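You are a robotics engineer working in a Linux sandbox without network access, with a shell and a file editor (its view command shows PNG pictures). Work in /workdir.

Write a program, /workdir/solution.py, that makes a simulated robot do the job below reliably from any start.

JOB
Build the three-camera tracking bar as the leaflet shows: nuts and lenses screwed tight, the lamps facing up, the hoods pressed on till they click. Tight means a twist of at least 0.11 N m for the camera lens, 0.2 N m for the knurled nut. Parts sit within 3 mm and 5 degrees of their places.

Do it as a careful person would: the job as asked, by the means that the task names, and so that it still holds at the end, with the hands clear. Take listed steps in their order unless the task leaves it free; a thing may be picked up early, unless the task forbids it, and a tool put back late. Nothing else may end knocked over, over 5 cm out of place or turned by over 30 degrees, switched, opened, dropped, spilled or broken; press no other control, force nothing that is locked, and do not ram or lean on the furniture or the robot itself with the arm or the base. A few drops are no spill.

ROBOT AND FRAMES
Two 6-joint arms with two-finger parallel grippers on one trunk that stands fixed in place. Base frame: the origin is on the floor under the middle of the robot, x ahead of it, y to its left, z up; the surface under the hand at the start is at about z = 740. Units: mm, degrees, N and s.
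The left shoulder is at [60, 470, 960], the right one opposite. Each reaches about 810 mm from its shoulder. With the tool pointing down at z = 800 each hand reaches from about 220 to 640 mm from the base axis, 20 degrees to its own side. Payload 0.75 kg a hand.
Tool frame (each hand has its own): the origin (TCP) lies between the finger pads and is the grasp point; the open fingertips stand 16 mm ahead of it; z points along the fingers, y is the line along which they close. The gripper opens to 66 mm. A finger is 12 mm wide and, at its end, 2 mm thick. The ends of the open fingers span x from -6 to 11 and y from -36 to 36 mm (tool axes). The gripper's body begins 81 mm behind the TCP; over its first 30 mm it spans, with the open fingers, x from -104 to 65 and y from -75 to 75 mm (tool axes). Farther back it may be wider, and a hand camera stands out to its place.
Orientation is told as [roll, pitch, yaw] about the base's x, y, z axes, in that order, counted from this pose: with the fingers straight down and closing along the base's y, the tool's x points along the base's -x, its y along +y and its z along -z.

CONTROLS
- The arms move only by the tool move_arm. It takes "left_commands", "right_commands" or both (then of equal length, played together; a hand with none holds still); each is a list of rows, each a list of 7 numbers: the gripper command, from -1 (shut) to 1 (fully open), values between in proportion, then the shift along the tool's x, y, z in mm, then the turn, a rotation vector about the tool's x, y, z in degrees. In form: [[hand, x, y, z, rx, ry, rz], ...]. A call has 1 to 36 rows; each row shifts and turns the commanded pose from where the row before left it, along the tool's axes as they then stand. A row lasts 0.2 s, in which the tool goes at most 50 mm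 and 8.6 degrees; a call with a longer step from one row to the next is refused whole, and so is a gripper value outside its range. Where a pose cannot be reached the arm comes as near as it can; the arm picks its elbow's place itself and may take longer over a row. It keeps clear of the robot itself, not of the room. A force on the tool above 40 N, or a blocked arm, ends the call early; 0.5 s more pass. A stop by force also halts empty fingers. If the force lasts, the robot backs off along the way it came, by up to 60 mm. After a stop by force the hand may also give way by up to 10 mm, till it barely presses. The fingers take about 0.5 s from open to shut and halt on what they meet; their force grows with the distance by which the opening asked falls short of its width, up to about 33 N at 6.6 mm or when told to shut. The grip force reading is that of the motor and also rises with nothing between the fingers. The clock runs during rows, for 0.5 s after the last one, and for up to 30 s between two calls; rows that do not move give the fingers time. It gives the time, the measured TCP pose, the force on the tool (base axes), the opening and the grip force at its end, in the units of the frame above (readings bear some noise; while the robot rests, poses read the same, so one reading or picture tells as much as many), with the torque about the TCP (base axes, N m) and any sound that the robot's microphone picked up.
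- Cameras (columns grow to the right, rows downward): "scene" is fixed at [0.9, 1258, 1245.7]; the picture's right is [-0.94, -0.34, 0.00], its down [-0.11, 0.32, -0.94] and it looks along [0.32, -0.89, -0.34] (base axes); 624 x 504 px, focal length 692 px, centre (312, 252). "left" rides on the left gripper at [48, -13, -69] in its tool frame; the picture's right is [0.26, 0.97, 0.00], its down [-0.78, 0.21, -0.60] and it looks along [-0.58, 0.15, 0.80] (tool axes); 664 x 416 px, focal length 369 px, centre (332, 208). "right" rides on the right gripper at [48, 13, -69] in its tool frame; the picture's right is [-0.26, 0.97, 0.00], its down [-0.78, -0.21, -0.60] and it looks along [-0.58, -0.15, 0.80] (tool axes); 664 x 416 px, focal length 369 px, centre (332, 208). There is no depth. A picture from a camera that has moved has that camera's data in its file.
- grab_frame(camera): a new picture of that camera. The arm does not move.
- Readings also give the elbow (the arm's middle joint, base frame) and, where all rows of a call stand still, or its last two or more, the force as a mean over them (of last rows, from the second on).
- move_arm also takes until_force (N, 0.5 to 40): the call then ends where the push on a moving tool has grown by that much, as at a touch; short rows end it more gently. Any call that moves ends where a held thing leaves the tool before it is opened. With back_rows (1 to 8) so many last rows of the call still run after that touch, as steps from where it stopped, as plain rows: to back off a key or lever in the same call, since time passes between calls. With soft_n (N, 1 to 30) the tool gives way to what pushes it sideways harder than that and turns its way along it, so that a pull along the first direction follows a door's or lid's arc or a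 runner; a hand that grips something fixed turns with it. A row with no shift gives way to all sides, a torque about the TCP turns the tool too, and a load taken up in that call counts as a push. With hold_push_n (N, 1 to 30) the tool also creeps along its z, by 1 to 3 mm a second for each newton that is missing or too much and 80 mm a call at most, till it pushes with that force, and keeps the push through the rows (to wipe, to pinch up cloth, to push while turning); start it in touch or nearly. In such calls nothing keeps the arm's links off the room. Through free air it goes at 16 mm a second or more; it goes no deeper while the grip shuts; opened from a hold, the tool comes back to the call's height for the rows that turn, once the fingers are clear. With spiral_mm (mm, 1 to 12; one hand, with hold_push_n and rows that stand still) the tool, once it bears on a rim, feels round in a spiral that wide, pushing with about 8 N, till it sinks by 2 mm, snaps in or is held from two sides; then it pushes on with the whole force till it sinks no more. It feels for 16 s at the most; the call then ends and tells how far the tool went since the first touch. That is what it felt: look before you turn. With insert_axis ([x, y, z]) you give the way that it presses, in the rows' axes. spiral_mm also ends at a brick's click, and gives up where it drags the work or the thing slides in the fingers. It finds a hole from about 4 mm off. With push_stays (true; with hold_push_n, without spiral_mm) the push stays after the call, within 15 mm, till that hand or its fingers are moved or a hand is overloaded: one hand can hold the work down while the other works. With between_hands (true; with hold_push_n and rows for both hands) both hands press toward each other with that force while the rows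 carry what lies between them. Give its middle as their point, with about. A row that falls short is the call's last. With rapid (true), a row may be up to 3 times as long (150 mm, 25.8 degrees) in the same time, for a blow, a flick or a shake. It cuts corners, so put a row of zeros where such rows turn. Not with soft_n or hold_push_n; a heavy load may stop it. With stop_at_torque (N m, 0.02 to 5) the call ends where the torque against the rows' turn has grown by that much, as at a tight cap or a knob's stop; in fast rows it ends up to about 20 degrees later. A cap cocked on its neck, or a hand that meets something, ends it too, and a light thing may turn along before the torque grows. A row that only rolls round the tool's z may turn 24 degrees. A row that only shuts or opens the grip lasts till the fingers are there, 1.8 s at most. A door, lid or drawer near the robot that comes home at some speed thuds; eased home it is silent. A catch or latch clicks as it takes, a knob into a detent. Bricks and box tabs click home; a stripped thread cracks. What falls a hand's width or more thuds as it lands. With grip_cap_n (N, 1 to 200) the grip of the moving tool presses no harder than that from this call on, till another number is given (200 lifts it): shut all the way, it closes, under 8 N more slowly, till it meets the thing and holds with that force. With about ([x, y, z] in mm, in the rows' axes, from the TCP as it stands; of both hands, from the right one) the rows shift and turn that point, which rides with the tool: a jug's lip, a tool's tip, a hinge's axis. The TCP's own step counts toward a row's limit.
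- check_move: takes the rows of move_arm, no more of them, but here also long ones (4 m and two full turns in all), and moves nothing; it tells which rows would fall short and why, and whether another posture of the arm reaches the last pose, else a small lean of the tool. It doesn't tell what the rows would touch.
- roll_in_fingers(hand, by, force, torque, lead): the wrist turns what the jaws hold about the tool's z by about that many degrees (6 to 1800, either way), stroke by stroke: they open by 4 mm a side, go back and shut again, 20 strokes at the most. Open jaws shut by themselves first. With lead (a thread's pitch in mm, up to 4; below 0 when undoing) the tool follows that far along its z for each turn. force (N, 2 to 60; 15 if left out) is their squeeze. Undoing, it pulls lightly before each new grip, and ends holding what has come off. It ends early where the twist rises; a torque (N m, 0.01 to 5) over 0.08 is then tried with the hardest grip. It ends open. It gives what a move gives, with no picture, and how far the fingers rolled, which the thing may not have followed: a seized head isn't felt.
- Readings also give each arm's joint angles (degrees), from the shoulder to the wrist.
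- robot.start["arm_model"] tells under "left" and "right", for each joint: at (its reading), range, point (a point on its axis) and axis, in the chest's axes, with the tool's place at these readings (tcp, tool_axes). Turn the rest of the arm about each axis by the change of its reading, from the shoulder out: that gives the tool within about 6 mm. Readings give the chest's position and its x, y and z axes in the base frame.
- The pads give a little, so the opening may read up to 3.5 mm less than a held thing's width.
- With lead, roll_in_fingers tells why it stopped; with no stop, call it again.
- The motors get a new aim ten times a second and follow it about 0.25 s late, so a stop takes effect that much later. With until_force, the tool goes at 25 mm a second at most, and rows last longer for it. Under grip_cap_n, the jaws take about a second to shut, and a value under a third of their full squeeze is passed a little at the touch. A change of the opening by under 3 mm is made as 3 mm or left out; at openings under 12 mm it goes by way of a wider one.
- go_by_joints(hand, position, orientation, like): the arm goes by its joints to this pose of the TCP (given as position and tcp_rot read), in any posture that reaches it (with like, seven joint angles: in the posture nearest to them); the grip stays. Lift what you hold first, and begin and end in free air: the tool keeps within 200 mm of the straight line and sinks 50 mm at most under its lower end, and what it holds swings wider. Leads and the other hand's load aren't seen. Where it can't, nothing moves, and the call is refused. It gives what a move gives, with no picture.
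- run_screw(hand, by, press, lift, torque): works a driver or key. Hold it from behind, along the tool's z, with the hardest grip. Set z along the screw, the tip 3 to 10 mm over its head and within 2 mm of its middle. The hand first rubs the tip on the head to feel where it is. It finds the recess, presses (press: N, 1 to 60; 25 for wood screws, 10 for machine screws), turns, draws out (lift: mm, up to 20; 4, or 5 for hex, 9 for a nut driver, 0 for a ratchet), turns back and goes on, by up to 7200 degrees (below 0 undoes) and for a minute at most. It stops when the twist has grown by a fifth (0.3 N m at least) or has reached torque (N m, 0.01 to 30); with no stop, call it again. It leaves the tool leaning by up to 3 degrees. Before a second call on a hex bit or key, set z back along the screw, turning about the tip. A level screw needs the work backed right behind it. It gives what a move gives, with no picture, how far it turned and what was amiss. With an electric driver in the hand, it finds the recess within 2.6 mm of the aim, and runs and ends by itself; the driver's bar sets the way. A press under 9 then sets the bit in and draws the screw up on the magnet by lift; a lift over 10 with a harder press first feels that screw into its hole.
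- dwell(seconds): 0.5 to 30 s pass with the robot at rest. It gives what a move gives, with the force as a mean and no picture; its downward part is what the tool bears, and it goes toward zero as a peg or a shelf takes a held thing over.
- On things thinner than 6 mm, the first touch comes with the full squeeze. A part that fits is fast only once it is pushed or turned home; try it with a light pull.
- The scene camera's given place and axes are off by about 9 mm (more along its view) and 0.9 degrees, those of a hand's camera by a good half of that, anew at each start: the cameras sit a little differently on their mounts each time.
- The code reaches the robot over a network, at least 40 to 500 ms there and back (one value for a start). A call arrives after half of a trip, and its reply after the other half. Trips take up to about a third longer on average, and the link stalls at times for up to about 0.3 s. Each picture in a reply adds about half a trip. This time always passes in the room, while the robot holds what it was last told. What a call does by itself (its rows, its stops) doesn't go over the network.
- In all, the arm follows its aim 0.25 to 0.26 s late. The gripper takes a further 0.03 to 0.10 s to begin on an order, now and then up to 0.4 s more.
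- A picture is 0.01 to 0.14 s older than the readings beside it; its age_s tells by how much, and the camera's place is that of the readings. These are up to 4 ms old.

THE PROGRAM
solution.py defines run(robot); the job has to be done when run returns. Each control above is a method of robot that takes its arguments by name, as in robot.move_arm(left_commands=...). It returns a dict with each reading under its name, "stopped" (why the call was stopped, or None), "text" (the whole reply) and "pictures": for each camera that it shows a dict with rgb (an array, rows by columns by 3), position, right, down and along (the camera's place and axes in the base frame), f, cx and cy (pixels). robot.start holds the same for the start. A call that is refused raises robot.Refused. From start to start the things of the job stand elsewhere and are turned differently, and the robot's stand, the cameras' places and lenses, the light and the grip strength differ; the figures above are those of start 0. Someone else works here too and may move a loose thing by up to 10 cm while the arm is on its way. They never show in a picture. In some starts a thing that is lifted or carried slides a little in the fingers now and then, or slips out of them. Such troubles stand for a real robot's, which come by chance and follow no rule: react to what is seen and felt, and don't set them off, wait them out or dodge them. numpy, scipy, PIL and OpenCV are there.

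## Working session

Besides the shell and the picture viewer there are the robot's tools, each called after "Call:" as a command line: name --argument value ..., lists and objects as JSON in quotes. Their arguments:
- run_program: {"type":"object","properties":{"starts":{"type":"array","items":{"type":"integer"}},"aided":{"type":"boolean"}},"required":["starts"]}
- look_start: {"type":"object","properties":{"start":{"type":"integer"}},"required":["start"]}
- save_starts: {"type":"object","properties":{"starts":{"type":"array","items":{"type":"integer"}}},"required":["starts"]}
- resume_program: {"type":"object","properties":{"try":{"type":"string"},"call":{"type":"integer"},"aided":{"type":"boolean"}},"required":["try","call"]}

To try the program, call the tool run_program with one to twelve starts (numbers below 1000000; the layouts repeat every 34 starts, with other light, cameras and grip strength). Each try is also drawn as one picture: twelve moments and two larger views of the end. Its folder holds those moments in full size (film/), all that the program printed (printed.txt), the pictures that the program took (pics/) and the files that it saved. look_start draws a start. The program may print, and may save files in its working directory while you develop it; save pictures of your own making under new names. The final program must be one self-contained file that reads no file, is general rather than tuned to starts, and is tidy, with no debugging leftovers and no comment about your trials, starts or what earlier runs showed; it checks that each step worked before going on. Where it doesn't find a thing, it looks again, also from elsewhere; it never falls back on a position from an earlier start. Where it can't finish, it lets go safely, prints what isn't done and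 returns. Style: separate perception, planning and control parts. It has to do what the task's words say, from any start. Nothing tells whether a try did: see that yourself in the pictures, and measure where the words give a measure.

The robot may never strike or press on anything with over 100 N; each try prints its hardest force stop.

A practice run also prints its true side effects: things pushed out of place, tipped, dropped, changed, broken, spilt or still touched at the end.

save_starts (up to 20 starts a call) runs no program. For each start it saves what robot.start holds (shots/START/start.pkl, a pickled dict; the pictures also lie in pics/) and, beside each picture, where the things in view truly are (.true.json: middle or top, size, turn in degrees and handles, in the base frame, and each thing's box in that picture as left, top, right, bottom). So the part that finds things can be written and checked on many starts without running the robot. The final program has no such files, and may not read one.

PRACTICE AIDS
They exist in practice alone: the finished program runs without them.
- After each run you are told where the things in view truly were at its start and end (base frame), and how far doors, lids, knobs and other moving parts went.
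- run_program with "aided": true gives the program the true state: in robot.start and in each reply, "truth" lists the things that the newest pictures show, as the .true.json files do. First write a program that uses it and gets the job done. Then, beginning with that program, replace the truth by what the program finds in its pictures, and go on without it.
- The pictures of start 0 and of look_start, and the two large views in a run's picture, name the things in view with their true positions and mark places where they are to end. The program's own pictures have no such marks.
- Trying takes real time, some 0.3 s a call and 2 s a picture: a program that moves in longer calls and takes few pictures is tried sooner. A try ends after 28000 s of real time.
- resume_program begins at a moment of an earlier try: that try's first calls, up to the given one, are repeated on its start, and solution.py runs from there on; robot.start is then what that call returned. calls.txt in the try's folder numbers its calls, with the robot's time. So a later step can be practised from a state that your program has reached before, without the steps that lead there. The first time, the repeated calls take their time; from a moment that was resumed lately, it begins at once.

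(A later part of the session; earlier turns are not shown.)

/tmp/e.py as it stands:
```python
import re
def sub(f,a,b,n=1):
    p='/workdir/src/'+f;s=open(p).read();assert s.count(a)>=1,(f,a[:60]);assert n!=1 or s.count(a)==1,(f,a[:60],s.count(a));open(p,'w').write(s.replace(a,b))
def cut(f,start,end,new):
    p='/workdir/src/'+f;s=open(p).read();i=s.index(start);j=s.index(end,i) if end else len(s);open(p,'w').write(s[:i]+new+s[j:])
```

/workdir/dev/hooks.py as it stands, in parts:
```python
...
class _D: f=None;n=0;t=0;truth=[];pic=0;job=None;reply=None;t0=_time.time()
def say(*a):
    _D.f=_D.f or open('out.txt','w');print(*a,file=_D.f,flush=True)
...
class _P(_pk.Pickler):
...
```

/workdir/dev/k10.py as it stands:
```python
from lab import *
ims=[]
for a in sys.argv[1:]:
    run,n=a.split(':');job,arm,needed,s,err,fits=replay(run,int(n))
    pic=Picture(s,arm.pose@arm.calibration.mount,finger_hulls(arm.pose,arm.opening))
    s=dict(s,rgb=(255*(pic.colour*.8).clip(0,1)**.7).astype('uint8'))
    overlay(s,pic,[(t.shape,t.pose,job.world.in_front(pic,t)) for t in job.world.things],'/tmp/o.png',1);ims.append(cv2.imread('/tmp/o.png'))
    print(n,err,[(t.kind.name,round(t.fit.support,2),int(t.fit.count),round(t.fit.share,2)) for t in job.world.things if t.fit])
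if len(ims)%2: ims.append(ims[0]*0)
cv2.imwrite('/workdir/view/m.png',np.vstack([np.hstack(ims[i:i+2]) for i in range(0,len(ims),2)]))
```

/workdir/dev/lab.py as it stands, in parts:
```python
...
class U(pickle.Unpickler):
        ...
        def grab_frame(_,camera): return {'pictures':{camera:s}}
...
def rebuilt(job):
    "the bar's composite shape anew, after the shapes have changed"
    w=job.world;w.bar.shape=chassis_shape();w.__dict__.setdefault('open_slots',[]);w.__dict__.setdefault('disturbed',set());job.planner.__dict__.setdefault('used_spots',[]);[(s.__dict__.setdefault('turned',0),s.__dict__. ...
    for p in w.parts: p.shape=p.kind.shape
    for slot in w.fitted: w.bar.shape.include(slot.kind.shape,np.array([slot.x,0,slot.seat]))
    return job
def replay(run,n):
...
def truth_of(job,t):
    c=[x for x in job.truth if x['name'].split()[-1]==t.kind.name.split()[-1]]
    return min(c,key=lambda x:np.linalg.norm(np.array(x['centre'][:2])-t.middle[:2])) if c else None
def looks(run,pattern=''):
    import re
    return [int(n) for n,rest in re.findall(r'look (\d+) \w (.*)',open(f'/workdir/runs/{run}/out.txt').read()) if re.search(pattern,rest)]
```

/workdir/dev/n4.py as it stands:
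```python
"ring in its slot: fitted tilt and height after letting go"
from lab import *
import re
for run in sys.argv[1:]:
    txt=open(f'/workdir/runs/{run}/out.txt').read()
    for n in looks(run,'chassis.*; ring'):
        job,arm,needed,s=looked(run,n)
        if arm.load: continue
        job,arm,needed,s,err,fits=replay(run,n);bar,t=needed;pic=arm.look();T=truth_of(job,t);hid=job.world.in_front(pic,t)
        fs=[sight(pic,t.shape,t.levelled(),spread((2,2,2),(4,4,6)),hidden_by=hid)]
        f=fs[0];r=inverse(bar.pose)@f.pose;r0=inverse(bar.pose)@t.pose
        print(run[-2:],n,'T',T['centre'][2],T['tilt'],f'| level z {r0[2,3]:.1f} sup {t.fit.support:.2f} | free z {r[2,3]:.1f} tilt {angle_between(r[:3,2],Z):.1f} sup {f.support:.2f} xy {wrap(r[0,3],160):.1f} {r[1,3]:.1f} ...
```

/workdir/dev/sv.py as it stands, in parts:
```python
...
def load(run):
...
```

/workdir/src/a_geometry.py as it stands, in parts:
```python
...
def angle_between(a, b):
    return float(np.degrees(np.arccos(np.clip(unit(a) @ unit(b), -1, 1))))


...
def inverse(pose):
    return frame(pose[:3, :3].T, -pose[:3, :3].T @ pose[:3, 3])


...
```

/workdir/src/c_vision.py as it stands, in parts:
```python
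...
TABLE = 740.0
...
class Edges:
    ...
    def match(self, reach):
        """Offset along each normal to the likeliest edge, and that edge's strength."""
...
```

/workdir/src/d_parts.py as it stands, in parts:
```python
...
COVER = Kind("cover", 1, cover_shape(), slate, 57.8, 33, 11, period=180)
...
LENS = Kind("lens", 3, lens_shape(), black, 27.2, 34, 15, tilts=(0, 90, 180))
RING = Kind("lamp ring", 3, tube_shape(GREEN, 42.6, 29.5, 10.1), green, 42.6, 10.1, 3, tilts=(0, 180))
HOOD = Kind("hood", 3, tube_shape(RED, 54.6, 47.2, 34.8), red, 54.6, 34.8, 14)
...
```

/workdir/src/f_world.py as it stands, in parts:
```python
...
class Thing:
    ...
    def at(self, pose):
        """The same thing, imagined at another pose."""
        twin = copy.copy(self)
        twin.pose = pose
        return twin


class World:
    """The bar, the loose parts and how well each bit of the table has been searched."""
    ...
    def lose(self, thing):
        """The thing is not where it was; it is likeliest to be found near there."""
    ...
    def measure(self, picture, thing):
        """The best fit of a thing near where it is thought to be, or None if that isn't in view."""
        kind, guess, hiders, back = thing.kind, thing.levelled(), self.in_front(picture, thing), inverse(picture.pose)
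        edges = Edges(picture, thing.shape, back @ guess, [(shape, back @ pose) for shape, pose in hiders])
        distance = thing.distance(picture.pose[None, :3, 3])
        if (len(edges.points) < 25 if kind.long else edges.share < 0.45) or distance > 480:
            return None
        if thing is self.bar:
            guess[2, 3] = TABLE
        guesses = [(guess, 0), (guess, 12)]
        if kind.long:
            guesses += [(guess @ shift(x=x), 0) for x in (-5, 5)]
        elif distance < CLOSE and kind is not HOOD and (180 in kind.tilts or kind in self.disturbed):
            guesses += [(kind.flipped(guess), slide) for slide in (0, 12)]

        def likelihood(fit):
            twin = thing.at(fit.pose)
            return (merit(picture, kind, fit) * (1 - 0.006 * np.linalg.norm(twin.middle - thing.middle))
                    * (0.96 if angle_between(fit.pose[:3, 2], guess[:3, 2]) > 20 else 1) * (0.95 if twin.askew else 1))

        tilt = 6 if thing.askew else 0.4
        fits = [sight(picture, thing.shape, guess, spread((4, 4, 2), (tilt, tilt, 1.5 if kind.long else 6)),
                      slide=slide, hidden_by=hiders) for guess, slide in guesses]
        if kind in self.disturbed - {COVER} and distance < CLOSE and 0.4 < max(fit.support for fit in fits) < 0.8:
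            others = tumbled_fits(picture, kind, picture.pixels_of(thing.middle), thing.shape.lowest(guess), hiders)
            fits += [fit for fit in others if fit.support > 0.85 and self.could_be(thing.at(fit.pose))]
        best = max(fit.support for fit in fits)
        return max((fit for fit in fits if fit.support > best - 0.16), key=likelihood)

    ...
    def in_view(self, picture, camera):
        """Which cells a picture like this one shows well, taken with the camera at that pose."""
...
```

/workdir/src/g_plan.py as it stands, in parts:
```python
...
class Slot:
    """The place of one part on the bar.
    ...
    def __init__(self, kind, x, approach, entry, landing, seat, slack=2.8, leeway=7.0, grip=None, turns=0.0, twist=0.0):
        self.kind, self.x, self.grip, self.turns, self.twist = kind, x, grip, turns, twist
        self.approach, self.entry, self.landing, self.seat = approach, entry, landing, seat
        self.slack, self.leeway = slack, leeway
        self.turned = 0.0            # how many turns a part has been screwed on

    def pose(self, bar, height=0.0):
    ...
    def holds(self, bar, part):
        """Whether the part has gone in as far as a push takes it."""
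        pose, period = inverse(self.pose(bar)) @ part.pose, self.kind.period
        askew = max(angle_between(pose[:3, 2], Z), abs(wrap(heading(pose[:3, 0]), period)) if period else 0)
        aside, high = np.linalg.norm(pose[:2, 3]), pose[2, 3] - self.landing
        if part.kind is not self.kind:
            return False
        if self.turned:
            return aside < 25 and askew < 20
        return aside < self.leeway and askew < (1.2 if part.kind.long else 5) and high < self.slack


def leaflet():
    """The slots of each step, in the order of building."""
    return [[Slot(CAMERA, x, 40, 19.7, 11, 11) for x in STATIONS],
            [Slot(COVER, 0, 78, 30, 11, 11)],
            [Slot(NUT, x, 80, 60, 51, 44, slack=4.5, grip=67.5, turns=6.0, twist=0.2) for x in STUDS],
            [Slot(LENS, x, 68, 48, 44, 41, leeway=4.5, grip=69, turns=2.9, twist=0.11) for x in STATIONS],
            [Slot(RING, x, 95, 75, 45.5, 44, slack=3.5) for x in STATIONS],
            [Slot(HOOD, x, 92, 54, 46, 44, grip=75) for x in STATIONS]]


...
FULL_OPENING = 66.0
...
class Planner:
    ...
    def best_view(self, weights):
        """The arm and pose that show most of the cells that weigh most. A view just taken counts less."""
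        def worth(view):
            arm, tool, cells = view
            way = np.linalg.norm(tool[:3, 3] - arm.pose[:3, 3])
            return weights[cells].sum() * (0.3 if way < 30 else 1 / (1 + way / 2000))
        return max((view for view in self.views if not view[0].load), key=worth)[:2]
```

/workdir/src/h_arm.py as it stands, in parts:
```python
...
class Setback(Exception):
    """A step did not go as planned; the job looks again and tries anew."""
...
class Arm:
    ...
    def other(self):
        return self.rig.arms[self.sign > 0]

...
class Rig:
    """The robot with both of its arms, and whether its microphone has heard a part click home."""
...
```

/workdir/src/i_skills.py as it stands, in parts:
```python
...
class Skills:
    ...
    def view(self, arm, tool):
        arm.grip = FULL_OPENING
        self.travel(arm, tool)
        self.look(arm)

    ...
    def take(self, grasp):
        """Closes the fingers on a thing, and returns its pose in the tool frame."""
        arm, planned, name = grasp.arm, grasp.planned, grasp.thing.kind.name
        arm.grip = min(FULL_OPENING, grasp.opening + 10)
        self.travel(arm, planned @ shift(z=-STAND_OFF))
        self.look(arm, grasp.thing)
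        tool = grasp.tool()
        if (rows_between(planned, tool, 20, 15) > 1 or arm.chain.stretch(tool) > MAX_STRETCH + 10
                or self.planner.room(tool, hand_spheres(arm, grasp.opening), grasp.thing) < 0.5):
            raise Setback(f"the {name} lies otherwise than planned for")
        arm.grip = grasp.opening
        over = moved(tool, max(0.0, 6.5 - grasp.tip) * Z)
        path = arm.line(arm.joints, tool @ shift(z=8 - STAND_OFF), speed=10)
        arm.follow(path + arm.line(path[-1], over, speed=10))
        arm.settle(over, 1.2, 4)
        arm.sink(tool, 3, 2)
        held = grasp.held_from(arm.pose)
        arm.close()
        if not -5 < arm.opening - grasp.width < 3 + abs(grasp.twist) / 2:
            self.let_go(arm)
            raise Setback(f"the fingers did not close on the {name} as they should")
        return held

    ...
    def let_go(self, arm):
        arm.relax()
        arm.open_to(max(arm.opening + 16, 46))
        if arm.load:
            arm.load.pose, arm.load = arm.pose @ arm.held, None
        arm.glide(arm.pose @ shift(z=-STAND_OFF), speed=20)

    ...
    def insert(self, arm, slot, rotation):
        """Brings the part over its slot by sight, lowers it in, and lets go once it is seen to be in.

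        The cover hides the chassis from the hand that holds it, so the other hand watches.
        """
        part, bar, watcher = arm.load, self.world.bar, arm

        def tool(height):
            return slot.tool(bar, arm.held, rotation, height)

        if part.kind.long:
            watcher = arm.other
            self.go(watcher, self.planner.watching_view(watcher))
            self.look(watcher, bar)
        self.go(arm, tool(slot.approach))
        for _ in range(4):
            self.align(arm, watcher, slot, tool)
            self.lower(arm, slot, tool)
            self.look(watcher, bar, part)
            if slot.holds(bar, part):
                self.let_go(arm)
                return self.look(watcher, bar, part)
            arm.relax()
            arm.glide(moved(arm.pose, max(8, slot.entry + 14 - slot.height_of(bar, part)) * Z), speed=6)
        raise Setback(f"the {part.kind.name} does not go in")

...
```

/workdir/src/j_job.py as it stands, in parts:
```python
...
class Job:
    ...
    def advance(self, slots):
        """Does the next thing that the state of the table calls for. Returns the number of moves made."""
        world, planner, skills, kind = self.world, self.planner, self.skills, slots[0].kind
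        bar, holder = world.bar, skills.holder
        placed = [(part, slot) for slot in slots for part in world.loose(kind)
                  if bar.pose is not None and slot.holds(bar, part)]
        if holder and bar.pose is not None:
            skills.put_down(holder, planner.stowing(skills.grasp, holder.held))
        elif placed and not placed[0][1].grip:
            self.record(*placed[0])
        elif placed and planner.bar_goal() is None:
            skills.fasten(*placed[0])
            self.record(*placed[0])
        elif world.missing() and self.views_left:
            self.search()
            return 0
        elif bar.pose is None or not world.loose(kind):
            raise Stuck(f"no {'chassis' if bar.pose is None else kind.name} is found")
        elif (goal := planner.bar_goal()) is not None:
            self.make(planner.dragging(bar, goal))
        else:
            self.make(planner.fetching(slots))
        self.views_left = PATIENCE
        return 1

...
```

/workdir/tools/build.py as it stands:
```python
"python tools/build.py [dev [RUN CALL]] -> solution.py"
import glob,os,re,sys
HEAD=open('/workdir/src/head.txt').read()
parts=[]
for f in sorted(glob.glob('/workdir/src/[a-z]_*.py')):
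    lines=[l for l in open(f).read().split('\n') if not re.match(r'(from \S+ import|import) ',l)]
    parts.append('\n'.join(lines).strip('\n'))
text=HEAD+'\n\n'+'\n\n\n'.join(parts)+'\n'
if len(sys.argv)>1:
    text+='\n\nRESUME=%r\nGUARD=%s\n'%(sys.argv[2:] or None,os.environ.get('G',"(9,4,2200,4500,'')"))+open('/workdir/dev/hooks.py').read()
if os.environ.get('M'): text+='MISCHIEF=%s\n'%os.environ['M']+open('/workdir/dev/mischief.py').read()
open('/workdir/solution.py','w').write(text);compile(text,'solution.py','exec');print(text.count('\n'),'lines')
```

```bash
cd /workdir/dev && sed -i 's/sup {t.fit.support:.2f}/sup {t.fit.support if t.fit else 0:.2f}/' n4.py && python n4.py 034_start51 035_start70 035_start69 035_start71 035_start72 035_start76 035_start77 035_start78 035_start80 035_start81 034_start64 034_start65; for r in 034_start51 035_start70; do grep -A22 "MOVE .* lamp ring.*slot" ../runs/$r/out.txt | grep  "MOVE\|sink F\|wigg\|press\|rel " | cut -c1-200 | tail -32; done
```

```text
51 879 T 789.0 0 | level z 44.8 sup 0.00 | free z 45.0 tilt 0.7 sup 0.94 xy 0.0 0.0 
51 947 T 791.0 5 | level z 46.2 sup 0.00 | free z 46.1 tilt 6.3 sup 0.96 xy 0.7 0.9 <<<
51 979 T 791.0 5 | level z 47.9 sup 0.00 | free z 47.5 tilt 5.1 sup 0.97 xy -0.4 1.3 <<<
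70 1033 T 791.0 4 | level z 47.3 sup 0.00 | free z 46.9 tilt 2.8 sup 0.92 xy 0.5 0.1 <<<
70 1066 T 789.0 0 | level z 44.5 sup 0.00 | free z 44.4 tilt 0.2 sup 0.98 xy 0.5 0.0 
70 1094 T 789.0 0 | level z 49.2 sup 0.00 | free z 46.0 tilt 1.1 sup 0.95 xy -0.3 0.4 
70 1121 T 789.0 0 | level z 44.7 sup 0.00 | free z 44.6 tilt 0.4 sup 0.98 xy 0.3 -0.2 
69 896 T 789.0 0 | level z 44.2 sup 0.00 | free z 44.1 tilt 0.2 sup 0.97 xy 0.4 0.0 
69 923 T 789.0 0 | level z 46.6 sup 0.00 | free z 46.1 tilt 1.3 sup 0.94 xy 0.4 0.9 
69 950 T 789.0 0 | level z 45.8 sup 0.00 | free z 45.4 tilt 1.8 sup 0.98 xy 0.1 0.4 
71 956 T 789.0 0 | level z 46.4 sup 0.00 | free z 45.3 tilt 2.1 sup 0.96 xy -0.4 0.4 
71 984 T 789.0 0 | level z 44.9 sup 0.00 | free z 44.8 tilt 1.2 sup 0.90 xy 0.9 0.9 
71 1053 T 789.0 0 | level z 45.3 sup 0.00 | free z 45.1 tilt 1.5 sup 0.93 xy -0.2 0.6 
72 882 T 789.0 0 | level z 45.6 sup 0.00 | free z 45.5 tilt 0.8 sup 0.97 xy -0.1 0.1 
72 910 T 789.0 0 | level z 45.6 sup 0.00 | free z 45.3 tilt 1.0 sup 0.95 xy 0.2 0.1 
72 969 T 789.0 0 | level z 45.2 sup 0.00 | free z 44.1 tilt 1.8 sup 0.83 xy -0.2 -0.9 
76 957 T 789.0 0 | level z 44.7 sup 0.00 | free z 44.6 tilt 0.9 sup 0.93 xy -0.1 -0.6 
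76 991 T 789.0 0 | level z 46.6 sup 0.00 | free z 45.7 tilt 1.6 sup 0.84 xy 0.1 0.7 
76 1019 T 789.0 0 | level z 45.7 sup 0.00 | free z 45.6 tilt 1.2 sup 0.95 xy 0.5 -0.3 
77 1012 T 789.0 0 | level z 45.0 sup 0.00 | free z 44.5 tilt 1.8 sup 0.94 xy 0.0 -0.6 
77 1038 T 789.0 0 | level z 45.5 sup 0.00 | free z 45.5 tilt 1.5 sup 0.94 xy 0.1 0.6 
77 1065 T 789.0 0 | level z 45.2 sup 0.00 | free z 44.8 tilt 2.5 sup 0.93 xy 0.1 -0.0 
78 910 T 789.0 0 | level z 45.9 sup 0.00 | free z 46.0 tilt 0.7 sup 0.96 xy 0.2 -0.1 
78 939 T 791.0 4 | level z 46.0 sup 0.00 | free z 46.1 tilt 5.4 sup 0.95 xy 0.0 1.3 <<<
78 982 T 789.0 0 | level z 45.9 sup 0.00 | free z 45.5 tilt 1.2 sup 0.94 xy -0.7 0.3 
80 959 T 789.0 0 | level z 45.6 sup 0.00 | free z 45.7 tilt 1.5 sup 0.96 xy 0.6 -0.0 
80 998 T 789.0 0 | level z 45.1 sup 0.00 | free z 44.9 tilt 1.0 sup 0.95 xy -0.2 0.2 
80 1026 T 789.0 0 | level z 45.4 sup 0.00 | free z 44.9 tilt 1.1 sup 0.99 xy -0.1 -0.3 
81 1067 T 789.0 0 | level z 46.9 sup 0.00 | free z 46.4 tilt 0.1 sup 0.88 xy -0.1 0.7 
81 1100 T 789.0 0 | level z 45.6 sup 0.00 | free z 44.9 tilt 1.8 sup 0.94 xy -0.1 0.2 
81 1128 T 789.0 0 | level z 45.7 sup 0.00 | free z 46.1 tilt 0.3 sup 0.92 xy -0.4 0.6 
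64 848 T 789.0 0 | level z 45.4 sup 0.00 | free z 45.5 tilt 0.7 sup 0.97 xy -0.0 0.0 
64 883 T 789.0 0 | level z 45.7 sup 0.00 | free z 45.5 tilt 0.1 sup 0.91 xy -0.9 -0.0 
64 913 T 789.0 0 | level z 44.9 sup 0.00 | free z 44.2 tilt 0.7 sup 0.98 xy 0.0 -0.3 
65 958 T 789.0 0 | level z 46.6 sup 0.00 | free z 45.8 tilt 0.9 sup 0.99 xy 0.1 0.2 
65 1018 T 789.0 0 | level z 45.2 sup 0.00 | free z 44.5 tilt 2.0 sup 0.95 xy 0.4 -0.1 
65 1048 T 789.0 0 | level z 45.1 sup 0.00 | free z 43.9 tilt 1.0 sup 0.97 xy -0.0 -0.8 
  MOVE left lamp ring [292.  -19.6 745.4] lean 0 twist 0 yaw -59 -> ('slot', 160.0) [422.8 288.4 792.2] yaw 0
         rel [160.5   5.3  95.8] tilt 3.2 yaw 0.00 T [159.9   4.6] 95.0 held [ 4.6  0.1 21.7] open 41.2
         rel [160.1   0.6  81.3] tilt 0.6 yaw -0.00 T [160.1  -0.6] 80.0 held [ 4.6  0.1 21.6] open 41.2
      press 4 [160.4  -0.2  45.8] -> [160.4  -0.2  44.2] F [0.4 0.5 5.6]
         rel [160.    0.1  45.2] tilt 1.5 yaw -0.00 T [160.1  -1.1] 44.0 held [ 4.4  0.3 21. ] open 40.8
         rel [160.    0.1  44.7] tilt 0.9 yaw -0.00 T [160.1  -1.6] 44.0
  MOVE right lamp ring [ 511.1 -404.6  745. ] lean 0 twist 0 yaw 14 -> down [306.6 -20.  745.1] yaw 60
      sink False [-531.7 -110.7   18.2] [-531.8 -109.5   17.5] F [-6.  -0.2  3. ]
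  MOVE left lamp ring [309.5 -20.3 745.2] lean 0 twist 0 yaw -60 -> ('slot', 0.0) [417.5 128.4 792.5] yaw 0
         rel [ 2.3  1.8 99.8] tilt 2.6 yaw -0.00 T [1.9 2.1] 99.0 held [ 5.   0.1 20.3] open 40.0
         rel [ 0.2  0.2 82.3] tilt 0.6 yaw 0.00 T [0. 0.] 81.0 held [ 5.1  0.1 20.3] open 40.0
      press 4 [ 0.4  0.4 47.3] -> [ 0.5 -0.2 45.4] F [ 1.  -0.1  8.5]
         rel [-0.   1.2 46.4] tilt 6.0 yaw 0.00 T [0. 0.] 43.0 held [ 5.9 -0.1 19.4] open 40.0
         rel [ 1.7  2.  83.6] tilt 7.1 yaw -0.00 T [2.  1.1] 81.0 held [ 5.9 -0.  19.6] open 40.0
         rel [-0.   0.6 83.1] tilt 0.4 yaw 0.00 T [-0.  1.] 82.0 held [ 6.  -0.1 19.5] open 40.0
      sink False [ 0.6 -0.2 69.5] [ 0.4 -0.4 61. ] [-0.3  0.8 57.4] [ 1.1  0.7 54.3] [ 1.1  0.5 50.7] [ 0.9  0.5 48.3] F [-4.2  4.7  7.9]
      wiggle 1.5 -> [ 0.6  0.3 47.5] F [0.  0.3 5.9]
  MOVE right lamp ring [ 410.9 -516.9  745. ] lean 0 twist 0 yaw -9 -> ('slot', -160.0) [414.9 -32.9 790.3] yaw 0
         rel [-162.9    1.    86.8] tilt 2.6 yaw 0.00 T [-163.1    1.8] 85.0 held [ 4.  -0.1 19.5] open 40.8
         rel [-159.    -0.6   82.4] tilt 0.5 yaw -0.00 T [-159.    -0.1] 80.0 held [ 4.  -0.1 19.4] open 40.4
      sink False [-159.6   -0.2   71.6] [-160.4    0.3   67.3] [-160.8    0.4   62.3] F [1.2 1.8 2. ]
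      wiggle 1.5 -> [-162.3    2.1   57.2] F [-3.2 -4.3  0.7]
      sink False [-162.3    2.1   57.2] [-160.9    0.7   54. ] [-161.1    1.    49.8] F [-1.1 -2.6  1.8]
      wiggle 2.5 -> [-161.9    0.6   47.8] F [6.  7.8 6.5]
      sink False [-161.9    0.6   47.8] F [6.  7.8 6.5]
         rel [-160.7    1.1   47.9] tilt 1.8 yaw -0.00 T [-162.1    3.4] 47.0 held [ 4.3  0.  19.2] open 40.4
         rel [-160.2    1.    47.9] tilt 1.0 yaw -0.00 T [-161.1    1.3] 44.0
  MOVE right hood [ 320.1 -201.4  757.9] lean 0 twist 0 yaw 46 -> down [306.6 -20.  757.4] yaw 60
  MOVE left lamp ring [326.7  -1.  744.2] lean 0 twist 0 yaw -60 -> ('slot', 160.0) [421.  125.7 789.2] yaw -0
         rel [158.9   1.7  97.3] tilt 1.2 yaw -0.00 T [159.1   0.6] 96.0 held [ 2.8  0.  20.2] open 40.3
         rel [160.5   0.6  83.3] tilt 0.3 yaw -0.00 T [160.1  -0.6] 82.0 held [ 2.8  0.1 20.2] open 40.3
      press 4 [160.8   0.1  47.1] -> [160.9  -0.1  47. ] F [ 5.6 -6.7 11.6]
         rel [160.5  -0.1  46.8] tilt 0.6 yaw -0.00 T [161.1  -0.5] 46.0 held [ 2.9  0.  20. ] open 40.3
         rel [160.2   0.2  47.3] tilt 0.8 yaw -0.00 T [161.1  -0.5] 43.0
  MOVE right lamp ring [ 319.5 -291.8  745. ] lean 0 twist 0 yaw 30 -> ('slot', -160.0) [ 430.2 -194.   792.2] yaw 0
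         rel [-161.9    0.8   92.1] tilt 0.4 yaw -0.00 T [-162.1   -0.1] 92.0 held [ 4.3 -0.1 19.3] open 41.3
         rel [-159.6   -0.2   81.2] tilt 0.5 yaw -0.00 T [-159.1   -1.3] 81.0 held [ 4.3 -0.  19.2] open 41.3
      press 4 [-159.9   -0.4   44.8] -> [-159.7   -0.5   44.7] F [-1.6 -1.   6.4]
         rel [-159.5    0.1   45.2] tilt 1.1 yaw -0.00 T [-160.1   -0.2] 44.0 held [ 4.2 -0.1 18.8] open 41.3
         rel [-159.5   -0.    44.5] tilt 0.6 yaw 0.00 T [-160.1   -0.2] 44.0
  MOVE right lamp ring [ 494.3 -535.6  745.1] lean 0 twist 0 yaw -15 -> ('slot', 0.0) [425.2 -34.2 790.9] yaw 0
         rel [-4.7 -1.2 89.4] tilt 1.8 yaw -0.00 T [-5.  -0.8] 88.0 held [ 2.8 -0.1 17.3] open 40.3
         rel [ 0.2 -0.2 78.9] tilt 0.6 yaw -0.00 T [ 1. -0.] 79.0 held [ 2.8 -0.  17.3] open 40.3
      press 4 [-0.4 -0.2 46.6] -> [-0.3 -0.2 46.7] F [-7.5 -9.6  5.1]
         rel [ 0.1  0.5 47.1] tilt 1.0 yaw -0.00 T [0. 1.] 46.0 held [ 2.7 -0.  17.1] open 40.3
         rel [ 0.1  1.3 49.2] tilt 0.3 yaw 0.00 T [-1.  0.] 44.0
  MOVE right lamp ring [423.5 -33.6 793.6] lean 10 twist 0 yaw 45 -> ('slot', 0.0) [424.9 -33.7 790. ] yaw -0
         rel [ 1.3 -1.3 97.2] tilt 0.8 yaw 0.00 T [ 1. -1.] 96.0 held [ 4.5  0.1 24.1] open 41.0
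         rel [-0.1  0.7 79.7] tilt 0.3 yaw 0.00 T [0. 1.] 79.0 held [ 4.5  0.1 24. ] open 41.0
      press 4 [-0.1 -0.1 45.1] -> [ 0.3 -0.6 44.9] F [ 1.3  1.9 11.1]
         rel [ 0.3 -0.5 44.1] tilt 0.8 yaw -0.00 T [0. 0.] 44.0 held [ 4.5  0.1 24.2] open 41.0
         rel [ 0.3 -0.3 44.7] tilt 0.6 yaw -0.00 T [0. 0.] 44.0
  MOVE right hood [ 404.8 -310.8  758.4] lean 0 twist 0 yaw 30 -> down [311.  -20.  757.4] yaw 60
```

```bash
cd /workdir/dev && cat mischief.py; python - <<'EOF'
import glob,re,collections,numpy as np
d=collections.defaultdict(list)
for f in glob.glob('/workdir/runs/03[45]_*/out.txt'):
    k=None
    for l in open(f):
        m=re.match(r'  MOVE \w+ ([a-z ]+) \[.*twist (\S+).*-> (\S+)',l)
        if m: k=(m[1],m[3][:4] if m[1] in('cover','chassis') else '',m[2]!='0' and m[2]!='0.0')
        m=re.match(r'    taken open (\S+)',l)
        if m: d[k].append(float(m[1]))
for k,v in d.items(): print(k,len(v),np.percentile(v,[0,2,50,98,100]))
EOF
grep -B14 -A6 "left the tool" ../runs/035_start74/out.txt | cut -c1-190 | head -40; grep -B6 -A3 "left the tool" ../runs/034_start45/out.txt | cut -c1-190
```

```text
# ---- recovery tests (development only) ----
import re as _re
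_START=int((_re.findall(r'start(\d+)',_os.getcwd()) or [0])[-1]);_rng=np.random.default_rng(_START)
_FLIP,_DROP=MISCHIEF.get(_START,(None,0));_D.flips=2 if _FLIP else 0;_D.victim=None;_D.tries=0
def _drop(s,arm,aside):
    k=arm.load.kind.name;pose=arm.pose;tilt=_rng.uniform(0,25)
    goal=frame(turn_about(level(_rng.uniform(0,360)),tilt)@pose[:3,:3],pose[:3,3]+aside*level(_rng.uniform(0,360))+_rng.uniform(8,35)*Z)
    if arm.posture(goal) is not None and arm.chain.stretch(goal)<590: arm.glide(goal,speed=15)
    say('  DROP',k,f'tilt {tilt:.0f} aside {aside:.0f}',(arm.pose@arm.held)[:3,3]);arm.open_to(arm.opening+10);arm.close();raise Setback('the held thing left the tool')
def _md(p,aside):
    def f(s,arm,*a):
        if arm.load and not arm.load.kind.long and not _D.flips_now and _rng.random()<p*_DROP: _drop(s,arm,_rng.uniform(0,aside))
    return f
_D.flips_now=False
_wrap(Skills,'insert',_md(1,10));_wrap(Skills,'put_down',_md(1,10));_wrap(Skills,'align',_md(.25,25))
_fetch=Planner.fetching
def _f(p,slots):
    _D.flips_now=False
    if _D.flips and slots[0].kind.name==_FLIP and _D.tries<6:
        parts=p.world.loose(slots[0].kind);_D.tries+=1
        part=min(parts,key=lambda t:np.linalg.norm(t.middle-_D.victim) if _D.victim is not None else min(span(a,t.middle) for a in p.arms))
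        twin=part.at(part.kind.flipped(part.pose))
        if not twin.upright:
            m=p.best_move(twin,p.righting_ways(twin),min(p.arms,key=lambda a:span(a,part.middle)))
            if m:
                g=m.grasp;g.thing=part;g.origin=part.at(part.levelled());g.held=inverse(g.planned)@g.origin.pose
                _D.victim=part.at(m.tool@g.held).middle;_D.flips-=2 if part.lying else 1;_D.flips=max(_D.flips,0);_D.flips_now=True;say('  FLIP',_FLIP,part.tilt);return m
        _D.flips=0
    return _fetch(p,slots)
Planner.fetching=_f
('hood', '', False) 88 [52.9 52.9 53.6 53.9 54. ]
('chassis', 'drag', False) 40 [40.5  40.5  40.65 57.8  57.8 ]
('camera', '', False) 115 [32.8 32.9 33.  33.2 33.3]
('cover', 'drag', False) 23 [28.6   28.6   28.7   28.856 28.9  ]
('cover', "('sl", False) 25 [57.6 57.6 57.7 57.8 57.8]
('nut', '', False) 102 [23.4   23.806 25.4   26.    26.   ]
('lens', '', False) 168 [25.3 26.2 26.5 27.  27.1]
('lamp ring', '', False) 78 [40.    40.108 41.    41.5   41.6  ]
('lens', '', True) 4 [26.7   26.7   26.75  40.336 41.2  ]
('nut', '', True) 2 [25.9   25.922 26.45  26.978 27.   ]
('camera', '', True) 3 [33.1   33.104 33.2   43.76  44.2  ]
== call 170 t 318 real 576 step cover x1 missing []
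  MOVE right cover [621.4  35.1 754.3] lean 30 twist 0.0 yaw 9 -> drag [543.   60.  754.3] yaw 0
    look 173 r cover s0.96 [621.3  34.  754.4] y98.8 t0.4 |T [622.0, 32.0, 758.0] y-81.0 t0
      settle 4 calls [-0.4 -0.4 -1.7]
      sink True [-195.5 -215.7   40.1] F [-10.8  -7.5   2.3]
    taken open 28.6 off [ 1.1 -0.6  1.4] F [-5.6 -2.8  2.3]
    look 185 r 
== call 185 t 349 real 619 step cover x1 missing []
  MOVE left cover [544.9  58.6 754.5] lean 30 twist 0 yaw -91 -> ('slot', 0) [433.1  41.1 768.3] yaw -90
    look 188 l cover s0.87 [541.1  59.7 757.3] y89.5 t0.5 |T [544.0, 57.0, 758.0] y-91.0 t0
      settle 4 calls [ 0.2 -0.3  0.9]
      sink True [  18.4 -108.2   30.3] F [-4.5  2.7  1.5]
    taken open 57.8 off [-0.9  0.4 -0.8] F [-7.7  5.9  3.3]
    look 197 r chassis s0.96 [434.2  41.4 747.6] y89.9 t0.2 |T [436.0, 39.0, 770.0] y-90.0 t0
      !! 198 [] stopped in row 13 (left hand): the held thing left the tool; the commanded pose is now the measured 
  SETBACK <run_path>.Setback: stopped in row 13 (left hand): the held thing left the tool; the commanded pose is now the measured one
== call 198 t 380 real 662 step cover x1 missing ['cover']
    look 201 r 
== call 201 t 389 real 674 step cover x1 missing ['cover']
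    look 203 r 
== call 203 t 393 real 680 step cover x1 missing ['cover']
    + new cover s0.00 [565.   45.7 756.6] y91.5 t0.0 |T [568.0, 42.0, 758.0] y-89.0 t180
  MOVE right cover [522.1 -39.9 756.3] lean 30 twist 0 yaw -269 -> ('slot', 0) [416.   45.9 768. ] yaw 89
    look 159 r cover s0.92 [522.2 -39.2 755.7] y91.2 t0.3 |T [531.0, -43.0, 758.0] y90.0 t0
      settle 0 calls [-0.2  0.4 -0.2]
      sink True [ -83.7 -107.    28.2] F [-12.8  -8.9   2.5]
    taken open 57.8 off [-0.4  0.1  0.4] F [-4.2 -3.4  3.2]
    look 164 l chassis s0.96 [416.7  46.6 747.1] y88.7 t0.2 |T [425.0, 45.0, 770.0] y-92.0 t0
      !! 165 [] stopped in row 5 (right hand): the held thing left the tool; the commanded pose is now the measured 
  SETBACK <run_path>.Setback: stopped in row 5 (right hand): the held thing left the tool; the commanded pose is now the measured one
== call 165 t 324 real 469 step cover x1 missing ['cover']
    + new cover s0.00 [524.2 -47.4 754.3] y91.7 t0.2 |T [534.0, -48.0, 758.0] y91.0 t0
    look 168 r 
```

```bash
cd /workdir/dev && cat > /tmp/ed.py <<'EOF'
import sys;sys.path.insert(0,'/workdir/dev')
from e import *
sub('i_skills.py',"< 3 + abs(grasp.twist) / 2","< 1.2 + abs(grasp.twist) / 2")
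sub('d_parts.py',"green, 42.6, 10.1, 3, tilts","green, 42.6, 10.1, 4, tilts")
sub('g_plan.py',"Slot(RING, x, 95, 75, 45.5, 44, slack=3.5)","Slot(RING, x, 95, 75, 44.5, 44, slack=2.6)")
sub('g_plan.py','''        if part.kind is not self.kind:
            return False
''','''        if part.kind is not self.kind:
            return False
        if part.kind is RING:        # one side of it may perch on the collar
            high += RING.width / 2 * np.sin(np.radians(askew))
''')
sub('f_world.py',"tilt = 6 if thing.askew else 0.4","tilt = 6 if thing.askew else 4 if kind is RING and guess[2, 3] > TABLE + 30 else 0.4")
EOF
python /tmp/ed.py; cat > n5.py <<'EOF'
from lab import *
for run in sys.argv[1:]:
    out=[]
    for n in looks(run,'chassis.*; ring'):
        job,arm,needed,s,err,fits=replay(run,n);bar,t=needed;T=truth_of(job,t);r=inverse(bar.pose)@t.pose
        if r[2,3]>60: continue
        slot=min(leaflet()[4],key=lambda s:abs(s.x-r[0,3]));h=r[2,3]+21.3*np.sin(np.radians(angle_between(r[:3,2],Z)))
        out.append(f"{'hand' if arm.load else 'free'} {h:.1f}{'' if slot.holds(bar,t) else ' NO'} (T{T['centre'][2]-745:.0f}/{T['tilt']})"+(err or ''))
    print(run[-2:],' | '.join(out))
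EOF
python n5.py 034_start51 035_start70 035_start69 035_start71 035_start72 035_start76 035_start77 035_start78 035_start80 035_start81 034_start64 034_start65 034_start39 034_start41 034_start45 034_start48 034_start50 034_start52
```

```text
51 hand 45.8 (T45/1) | free 45.4 (T44/0) | hand 48.6 NO (T46/5) | hand 47.9 NO (T47/1) | free 48.6 NO (T46/5) | hand 48.8 NO (T48/1) | free 49.4 NO (T46/5)
70 hand 47.1 (T47/1) | free 47.9 NO (T46/4) | hand 45.6 (T45/1) | free 44.5 (T44/0) | hand 47.4 NO (T47/1) | free 49.4 NO (T44/0) | hand 44.3 (T45/1) | free 44.7 (T44/0)
69 hand 44.7 (T45/1) | free 44.2 (T44/0) | hand 47.6 NO (T46/1) | free 46.6 (T44/0) | hand 47.6 NO (T47/4) | free 46.3 (T44/0)
71 hand 48.2 NO (T47/1) | free 46.2 (T44/0) | hand 47.0 (T45/1) | free 45.3 (T44/0) | hand 47.1 (T47/1) | free 45.8 (T44/0)
72 hand 47.8 NO (T44/0) | free 45.9 (T44/0) | hand 48.4 NO (T47/2) | free 45.8 (T44/0) | hand 48.7 NO (T46/5) | hand 48.9 NO (T46/5) | free 45.8 (T44/0)
76 hand 46.6 (T46/1) | free 45.1 (T44/0) | hand 45.4 (T45/0) | free 46.5 (T44/0) | hand 47.7 NO (T47/1) | free 46.3 (T44/0)
77 hand 46.2 (T45/2) | free 45.3 (T44/0) | hand 44.6 (T44/0) | free 46.0 (T44/0) | hand 47.5 NO (T47/0) | free 46.3 (T44/0)
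78 hand 45.7 (T45/1) | free 46.2 (T44/0) | hand 48.9 NO (T47/4) | free 48.3 NO (T46/4) | hand 48.0 NO (T47/1) | free 46.1 (T44/0)
80 hand 45.5 (T45/1) | free 46.3 (T44/0) | hand 47.5 NO (T47/2) | free 45.4 (T44/0) | hand 48.7 NO (T48/4) | free 45.7 (T44/0)
81 hand 49.4 NO (T48/1) | free 47.4 NO (T44/0) | hand 45.9 (T46/1) | free 45.7 (T44/0) | hand 46.3 (T46/3) | free 45.8 (T44/0)
64 hand 45.3 (T45/1) | free 45.7 (T44/0) | hand 47.6 NO (T46/2) | free 45.7 (T44/0) | hand 46.9 (T48/1) | free 44.8 (T44/0)
65 hand 48.5 NO (T48/2) | free 46.8 (T44/0) | hand 54.6 NO (T54/2) | hand 46.8 (T47/1) | free 45.4 (T44/0) | hand 47.8 NO (T47/1) | free 44.6 (T44/0)
39 hand 48.3 NO (T48/1) | free 48.0 NO (T46/4) | hand 44.5 (T45/1) | free 45.4 (T44/0) | hand 45.0 (T45/1) | free 44.8 (T44/0)
41 hand 47.9 NO (T46/2) | free 46.8 (T44/0) | hand 45.6 (T45/1) | free 45.6 (T44/0) | hand 47.9 NO (T47/2) | free 45.8 (T44/0)
45 hand 45.4 (T45/1) | free 43.9 (T44/0) | hand 48.5 NO (T48/2) | free 45.7 (T44/0) | hand 48.6 NO (T48/2) | free 46.9 (T44/0)
48 hand 47.5 NO (T47/1) | free 46.1 (T44/0) | hand 47.9 NO (T47/1) | free 45.8 (T44/0) | hand 46.0 (T46/1) | free 46.3 (T44/0)
50 hand 48.2 NO (T48/1) | free 48.8 NO (T46/4) | hand 54.0 NO (T54/2) | hand 49.4 NO (T48/3) | free 53.6 NO (T44/0) | hand 46.6 (T44/0) | free 45.6 (T44/0) | hand 47.7 NO (T47/2) | free 45.5 (T44/0)
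52 hand 48.3 NO (T47/2) | free 46.8 (T44/0) | hand 47.3 NO (T44/0) | hand 55.3 NO (T55/2) | hand 44.6 (T45/1) | free 44.9 (T44/0) | hand 45.8 (T45/2) | free 45.1 (T44/0)
```

```bash
cd /workdir/dev && cat > /tmp/ed.py <<'EOF'
import sys;sys.path.insert(0,'/workdir/dev')
from e import *
sub('g_plan.py',"Slot(RING, x, 95, 75, 44.5, 44, slack=2.6)","Slot(RING, x, 95, 75, 45, 44, slack=4)")
sub('g_plan.py','''        if part.kind is RING:        # one side of it may perch on the collar
            high += RING.width / 2 * np.sin(np.radians(askew))
''','')
sub('g_plan.py',''' and high < self.slack

''',''' and high < self.slack

    def perches(self, bar, part):
        """Whether a ring has one side up on the cover's collar. That hardly shows, so the third try is let pass."""
        pose = inverse(self.pose(bar)) @ part.pose
        highest = pose[2, 3] + RING.width / 2 * np.linalg.norm(pose[:2, 2])
        return part.kind is RING and self.filled < 3 and highest > self.seat + 3.4

''')
sub('g_plan.py',"""        self.turned = 0.0            # how many turns a part has been screwed on
""","""        self.filled = 0              # how often a part has been put in
        self.turned = 0.0            # how many turns a part has been screwed on
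""")
sub('i_skills.py',"""            if slot.holds(bar, part):
                self.let_go(arm)
""","""            if slot.holds(bar, part):
                slot.filled += 1
                self.let_go(arm)
""")
sub('j_job.py',"and slot.holds(bar, part)]","and slot.holds(bar, part) and not slot.perches(bar, part)]")
sub('g_plan.py',"so the third try is let pass","so a fourth try is let pass")
sub('g_plan.py',"self.filled < 3","self.filled < 4")
EOF
python /tmp/ed.py; sed -i "s/s.__dict__.setdefault('slack',3))/s.__dict__.setdefault('slack',3),s.__dict__.setdefault('filled',0),s.__dict__.setdefault('leeway',7))/" lab.py
python k10.py 035_start74:203 035_start74:206 >/dev/null 2>&1; ls ../runs/035_start74/looks | grep -v '^s' | sort -n | sed -n '38,48p' | tr '\n' ' '
```

```text
218.pkl 225.pkl 236.pkl 248.pkl 256.pkl 265.pkl 271.pkl 273.pkl 
```

```bash
cd /workdir/dev && ls ../runs/035_start74/looks | grep -v '^s' | sort -n | tr '\n' ' ' | tail -c 130; python - <<'EOF'
import cv2,numpy as np,pickle
ims=[]
for n in (201,203,206,218):
    try: s,t=pickle.load(open(f'/workdir/runs/035_start74/looks/s{n}.pkl','rb'))
    except Exception as e: print(e);continue
    im=s['rgb'][...,::-1];ims.append((255*(im/np.percentile(im,95)).clip(0,1)**.6).astype('uint8'));print(n,[(x['name'],x['centre'],x['size'],x['yaw'],x['tilt'],x['foot_top_z']) for x in t if 'cover' in x['name']])
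while len(ims)<4: ims.append(ims[0]*0)
cv2.imwrite('/workdir/view/m.png',np.vstack([np.hstack(ims[:2]),np.hstack(ims[2:])]))
EOF
```

```text
l 173.pkl 185.pkl 188.pkl 197.pkl 201.pkl 203.pkl 205.pkl 207.pkl 218.pkl 225.pkl 236.pkl 248.pkl 256.pkl 265.pkl 271.pkl 273.pkl 201 [('tracker cover', [568.0, 42.0, 758.0], [410.0, 58.0, 36.0], -89.0, 180, [740.0, 776.0])]
203 [('tracker cover', [568.0, 42.0, 758.0], [410.0, 58.0, 36.0], -89.0, 180, [740.0, 776.0])]
[Errno 2] No such file or directory: '/workdir/runs/035_start74/looks/s206.pkl'
218 [('tracker cover', [570.0, 50.0, 758.0], [410.0, 58.0, 36.0], -89.0, 180, [740.0, 776.0])]
```

View /workdir/view/m.png

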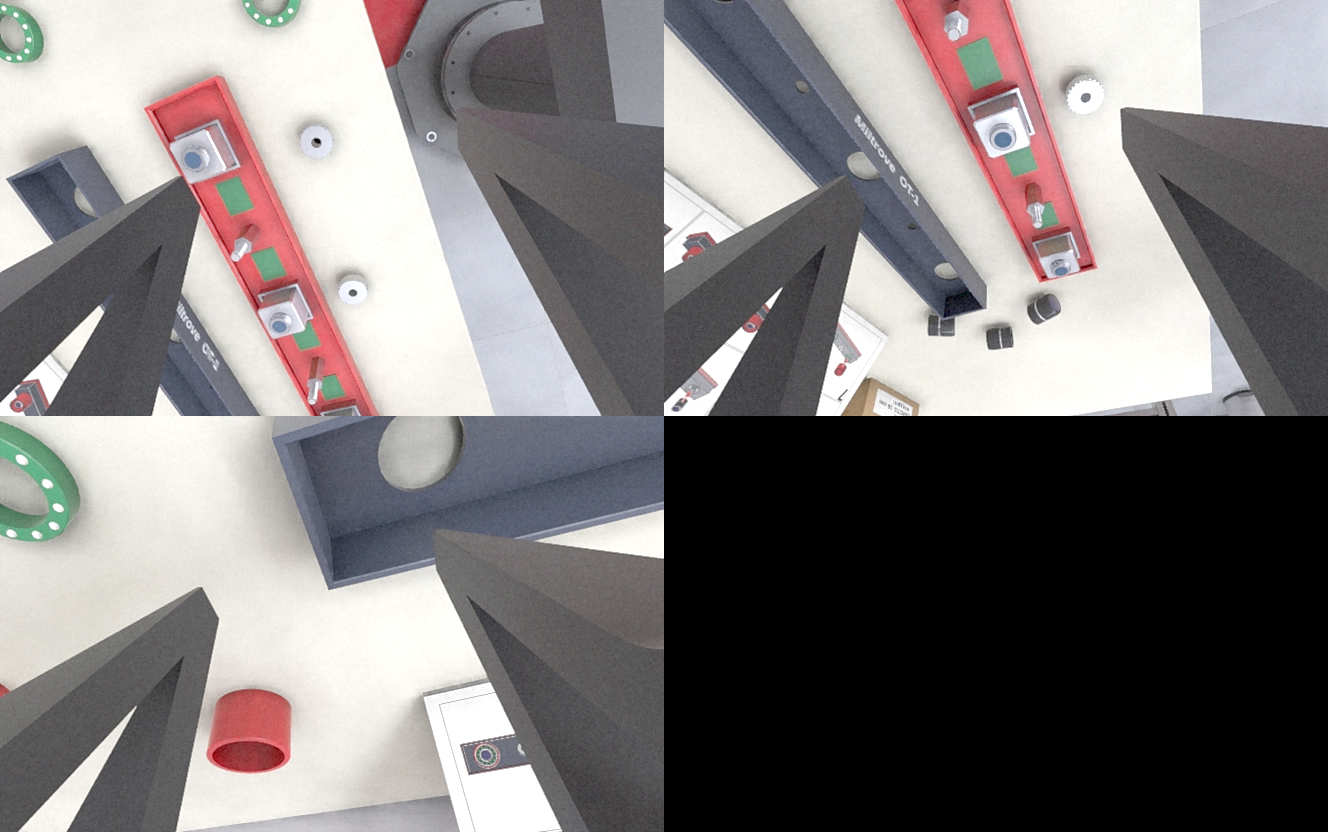

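```bash
cd /workdir && cat > dev/coverdrop.py <<'EOF'
# ---- cover drop tests (development only) ----
import re as _re
_START=int((_re.findall(r'start(\d+)',_os.getcwd()) or [0])[-1]);_rng=np.random.default_rng(_START+MISCHIEF['seed'])
_D.drops=0;_D.bad=None;_D.after=0
_move=Rig.move
def _mv(rig,**k):
    arm=next((a for a in rig.arms if a.load and a.load.kind is COVER and a.side+'_commands' in k),None)
    names=[f.name for f in _tb.extract_stack()]
    if arm and 'go' in names and 'insert' in names and _D.drops<MISCHIEF['drops'] and _D.bad is None:
        rows=k[arm.side+'_commands'];i=int(_rng.integers(int(len(rows)*MISCHIEF['from']),len(rows)));_D.drops+=1
        rows=rows[:i+2]
        for r in rows[max(0,i-1):]: r[0]=1.0
        _move(rig,**{arm.side+'_commands':rows});arm.aim=arm.joints
        b=_D.job.world.bar;say(f'  DROP row {i}/{len(k[arm.side+"_commands"])}',(inverse(b.pose)@arm.pose@arm.held)[:3,3])
        _move(rig,**{arm.side+'_commands':[[1.0,0,0,0,0,0,0]]*3})
        T=[t for t in _D.job.rig.robot.grab_frame(camera='scene').get('truth') or [] if 'cover' in t['name'] or 'chassis' in t['name'] or t['name']=='tracker camera']
        T2=[t for t in _D.job.rig.robot.grab_frame(camera=arm.other.side).get('truth') or [] if 'cover' in t['name']]
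        say('  LANDED',[(t['name'].split()[-1],t['centre'],t['yaw'],t['tilt']) for t in T+T2])
        c=next((t for t in T+T2 if 'cover' in t['name']),None)
        if c and (c['tilt']>2 or c['centre'][2]>760): _D.bad=_D.n
        part,arm.load=arm.load,None;_D.job.world.lose(part.at(arm.pose@arm.held));arm.grip=FULL_OPENING
        raise Setback('the held thing left the tool')
    return _move(rig,**k)
Rig.move=_mv
_advance=Job.advance
def _a(job,slots):
    if _D.bad is not None and MISCHIEF['stop']:
        _os.makedirs('state',exist_ok=True)
        with open(f'state/{_D.n}.pkl','wb') as f: _P(f).dump(job)
        say(f'== call {_D.n} bad');w=np.exp(-(np.linalg.norm(World.CELLS[:,:2]-job.world.bar.pose[:2,3]-(50,0),axis=1)/170)**2)
        for i in range(MISCHIEF['stop']):
            arm,tool=job.planner.best_view(w);job.skills.view(arm,tool);w[job.world.in_view(_D.last,_D.last.pose)]*=.6
        raise _Abort
    return _advance(job,slots)
Job.advance=_a
EOF
sed -i "s#open('/workdir/dev/mischief.py').read()#open('/workdir/dev/'+os.environ.get('MF','mischief.py')).read()#" tools/build.py
G="(12,12,600,2400,'nut')" MF=coverdrop.py M="{'seed':0,'drops':5,'from':0.3,'stop':5}" python tools/build.py dev && python -c "import solution"; rm -f joints.txt
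```

```text
2627 lines
```

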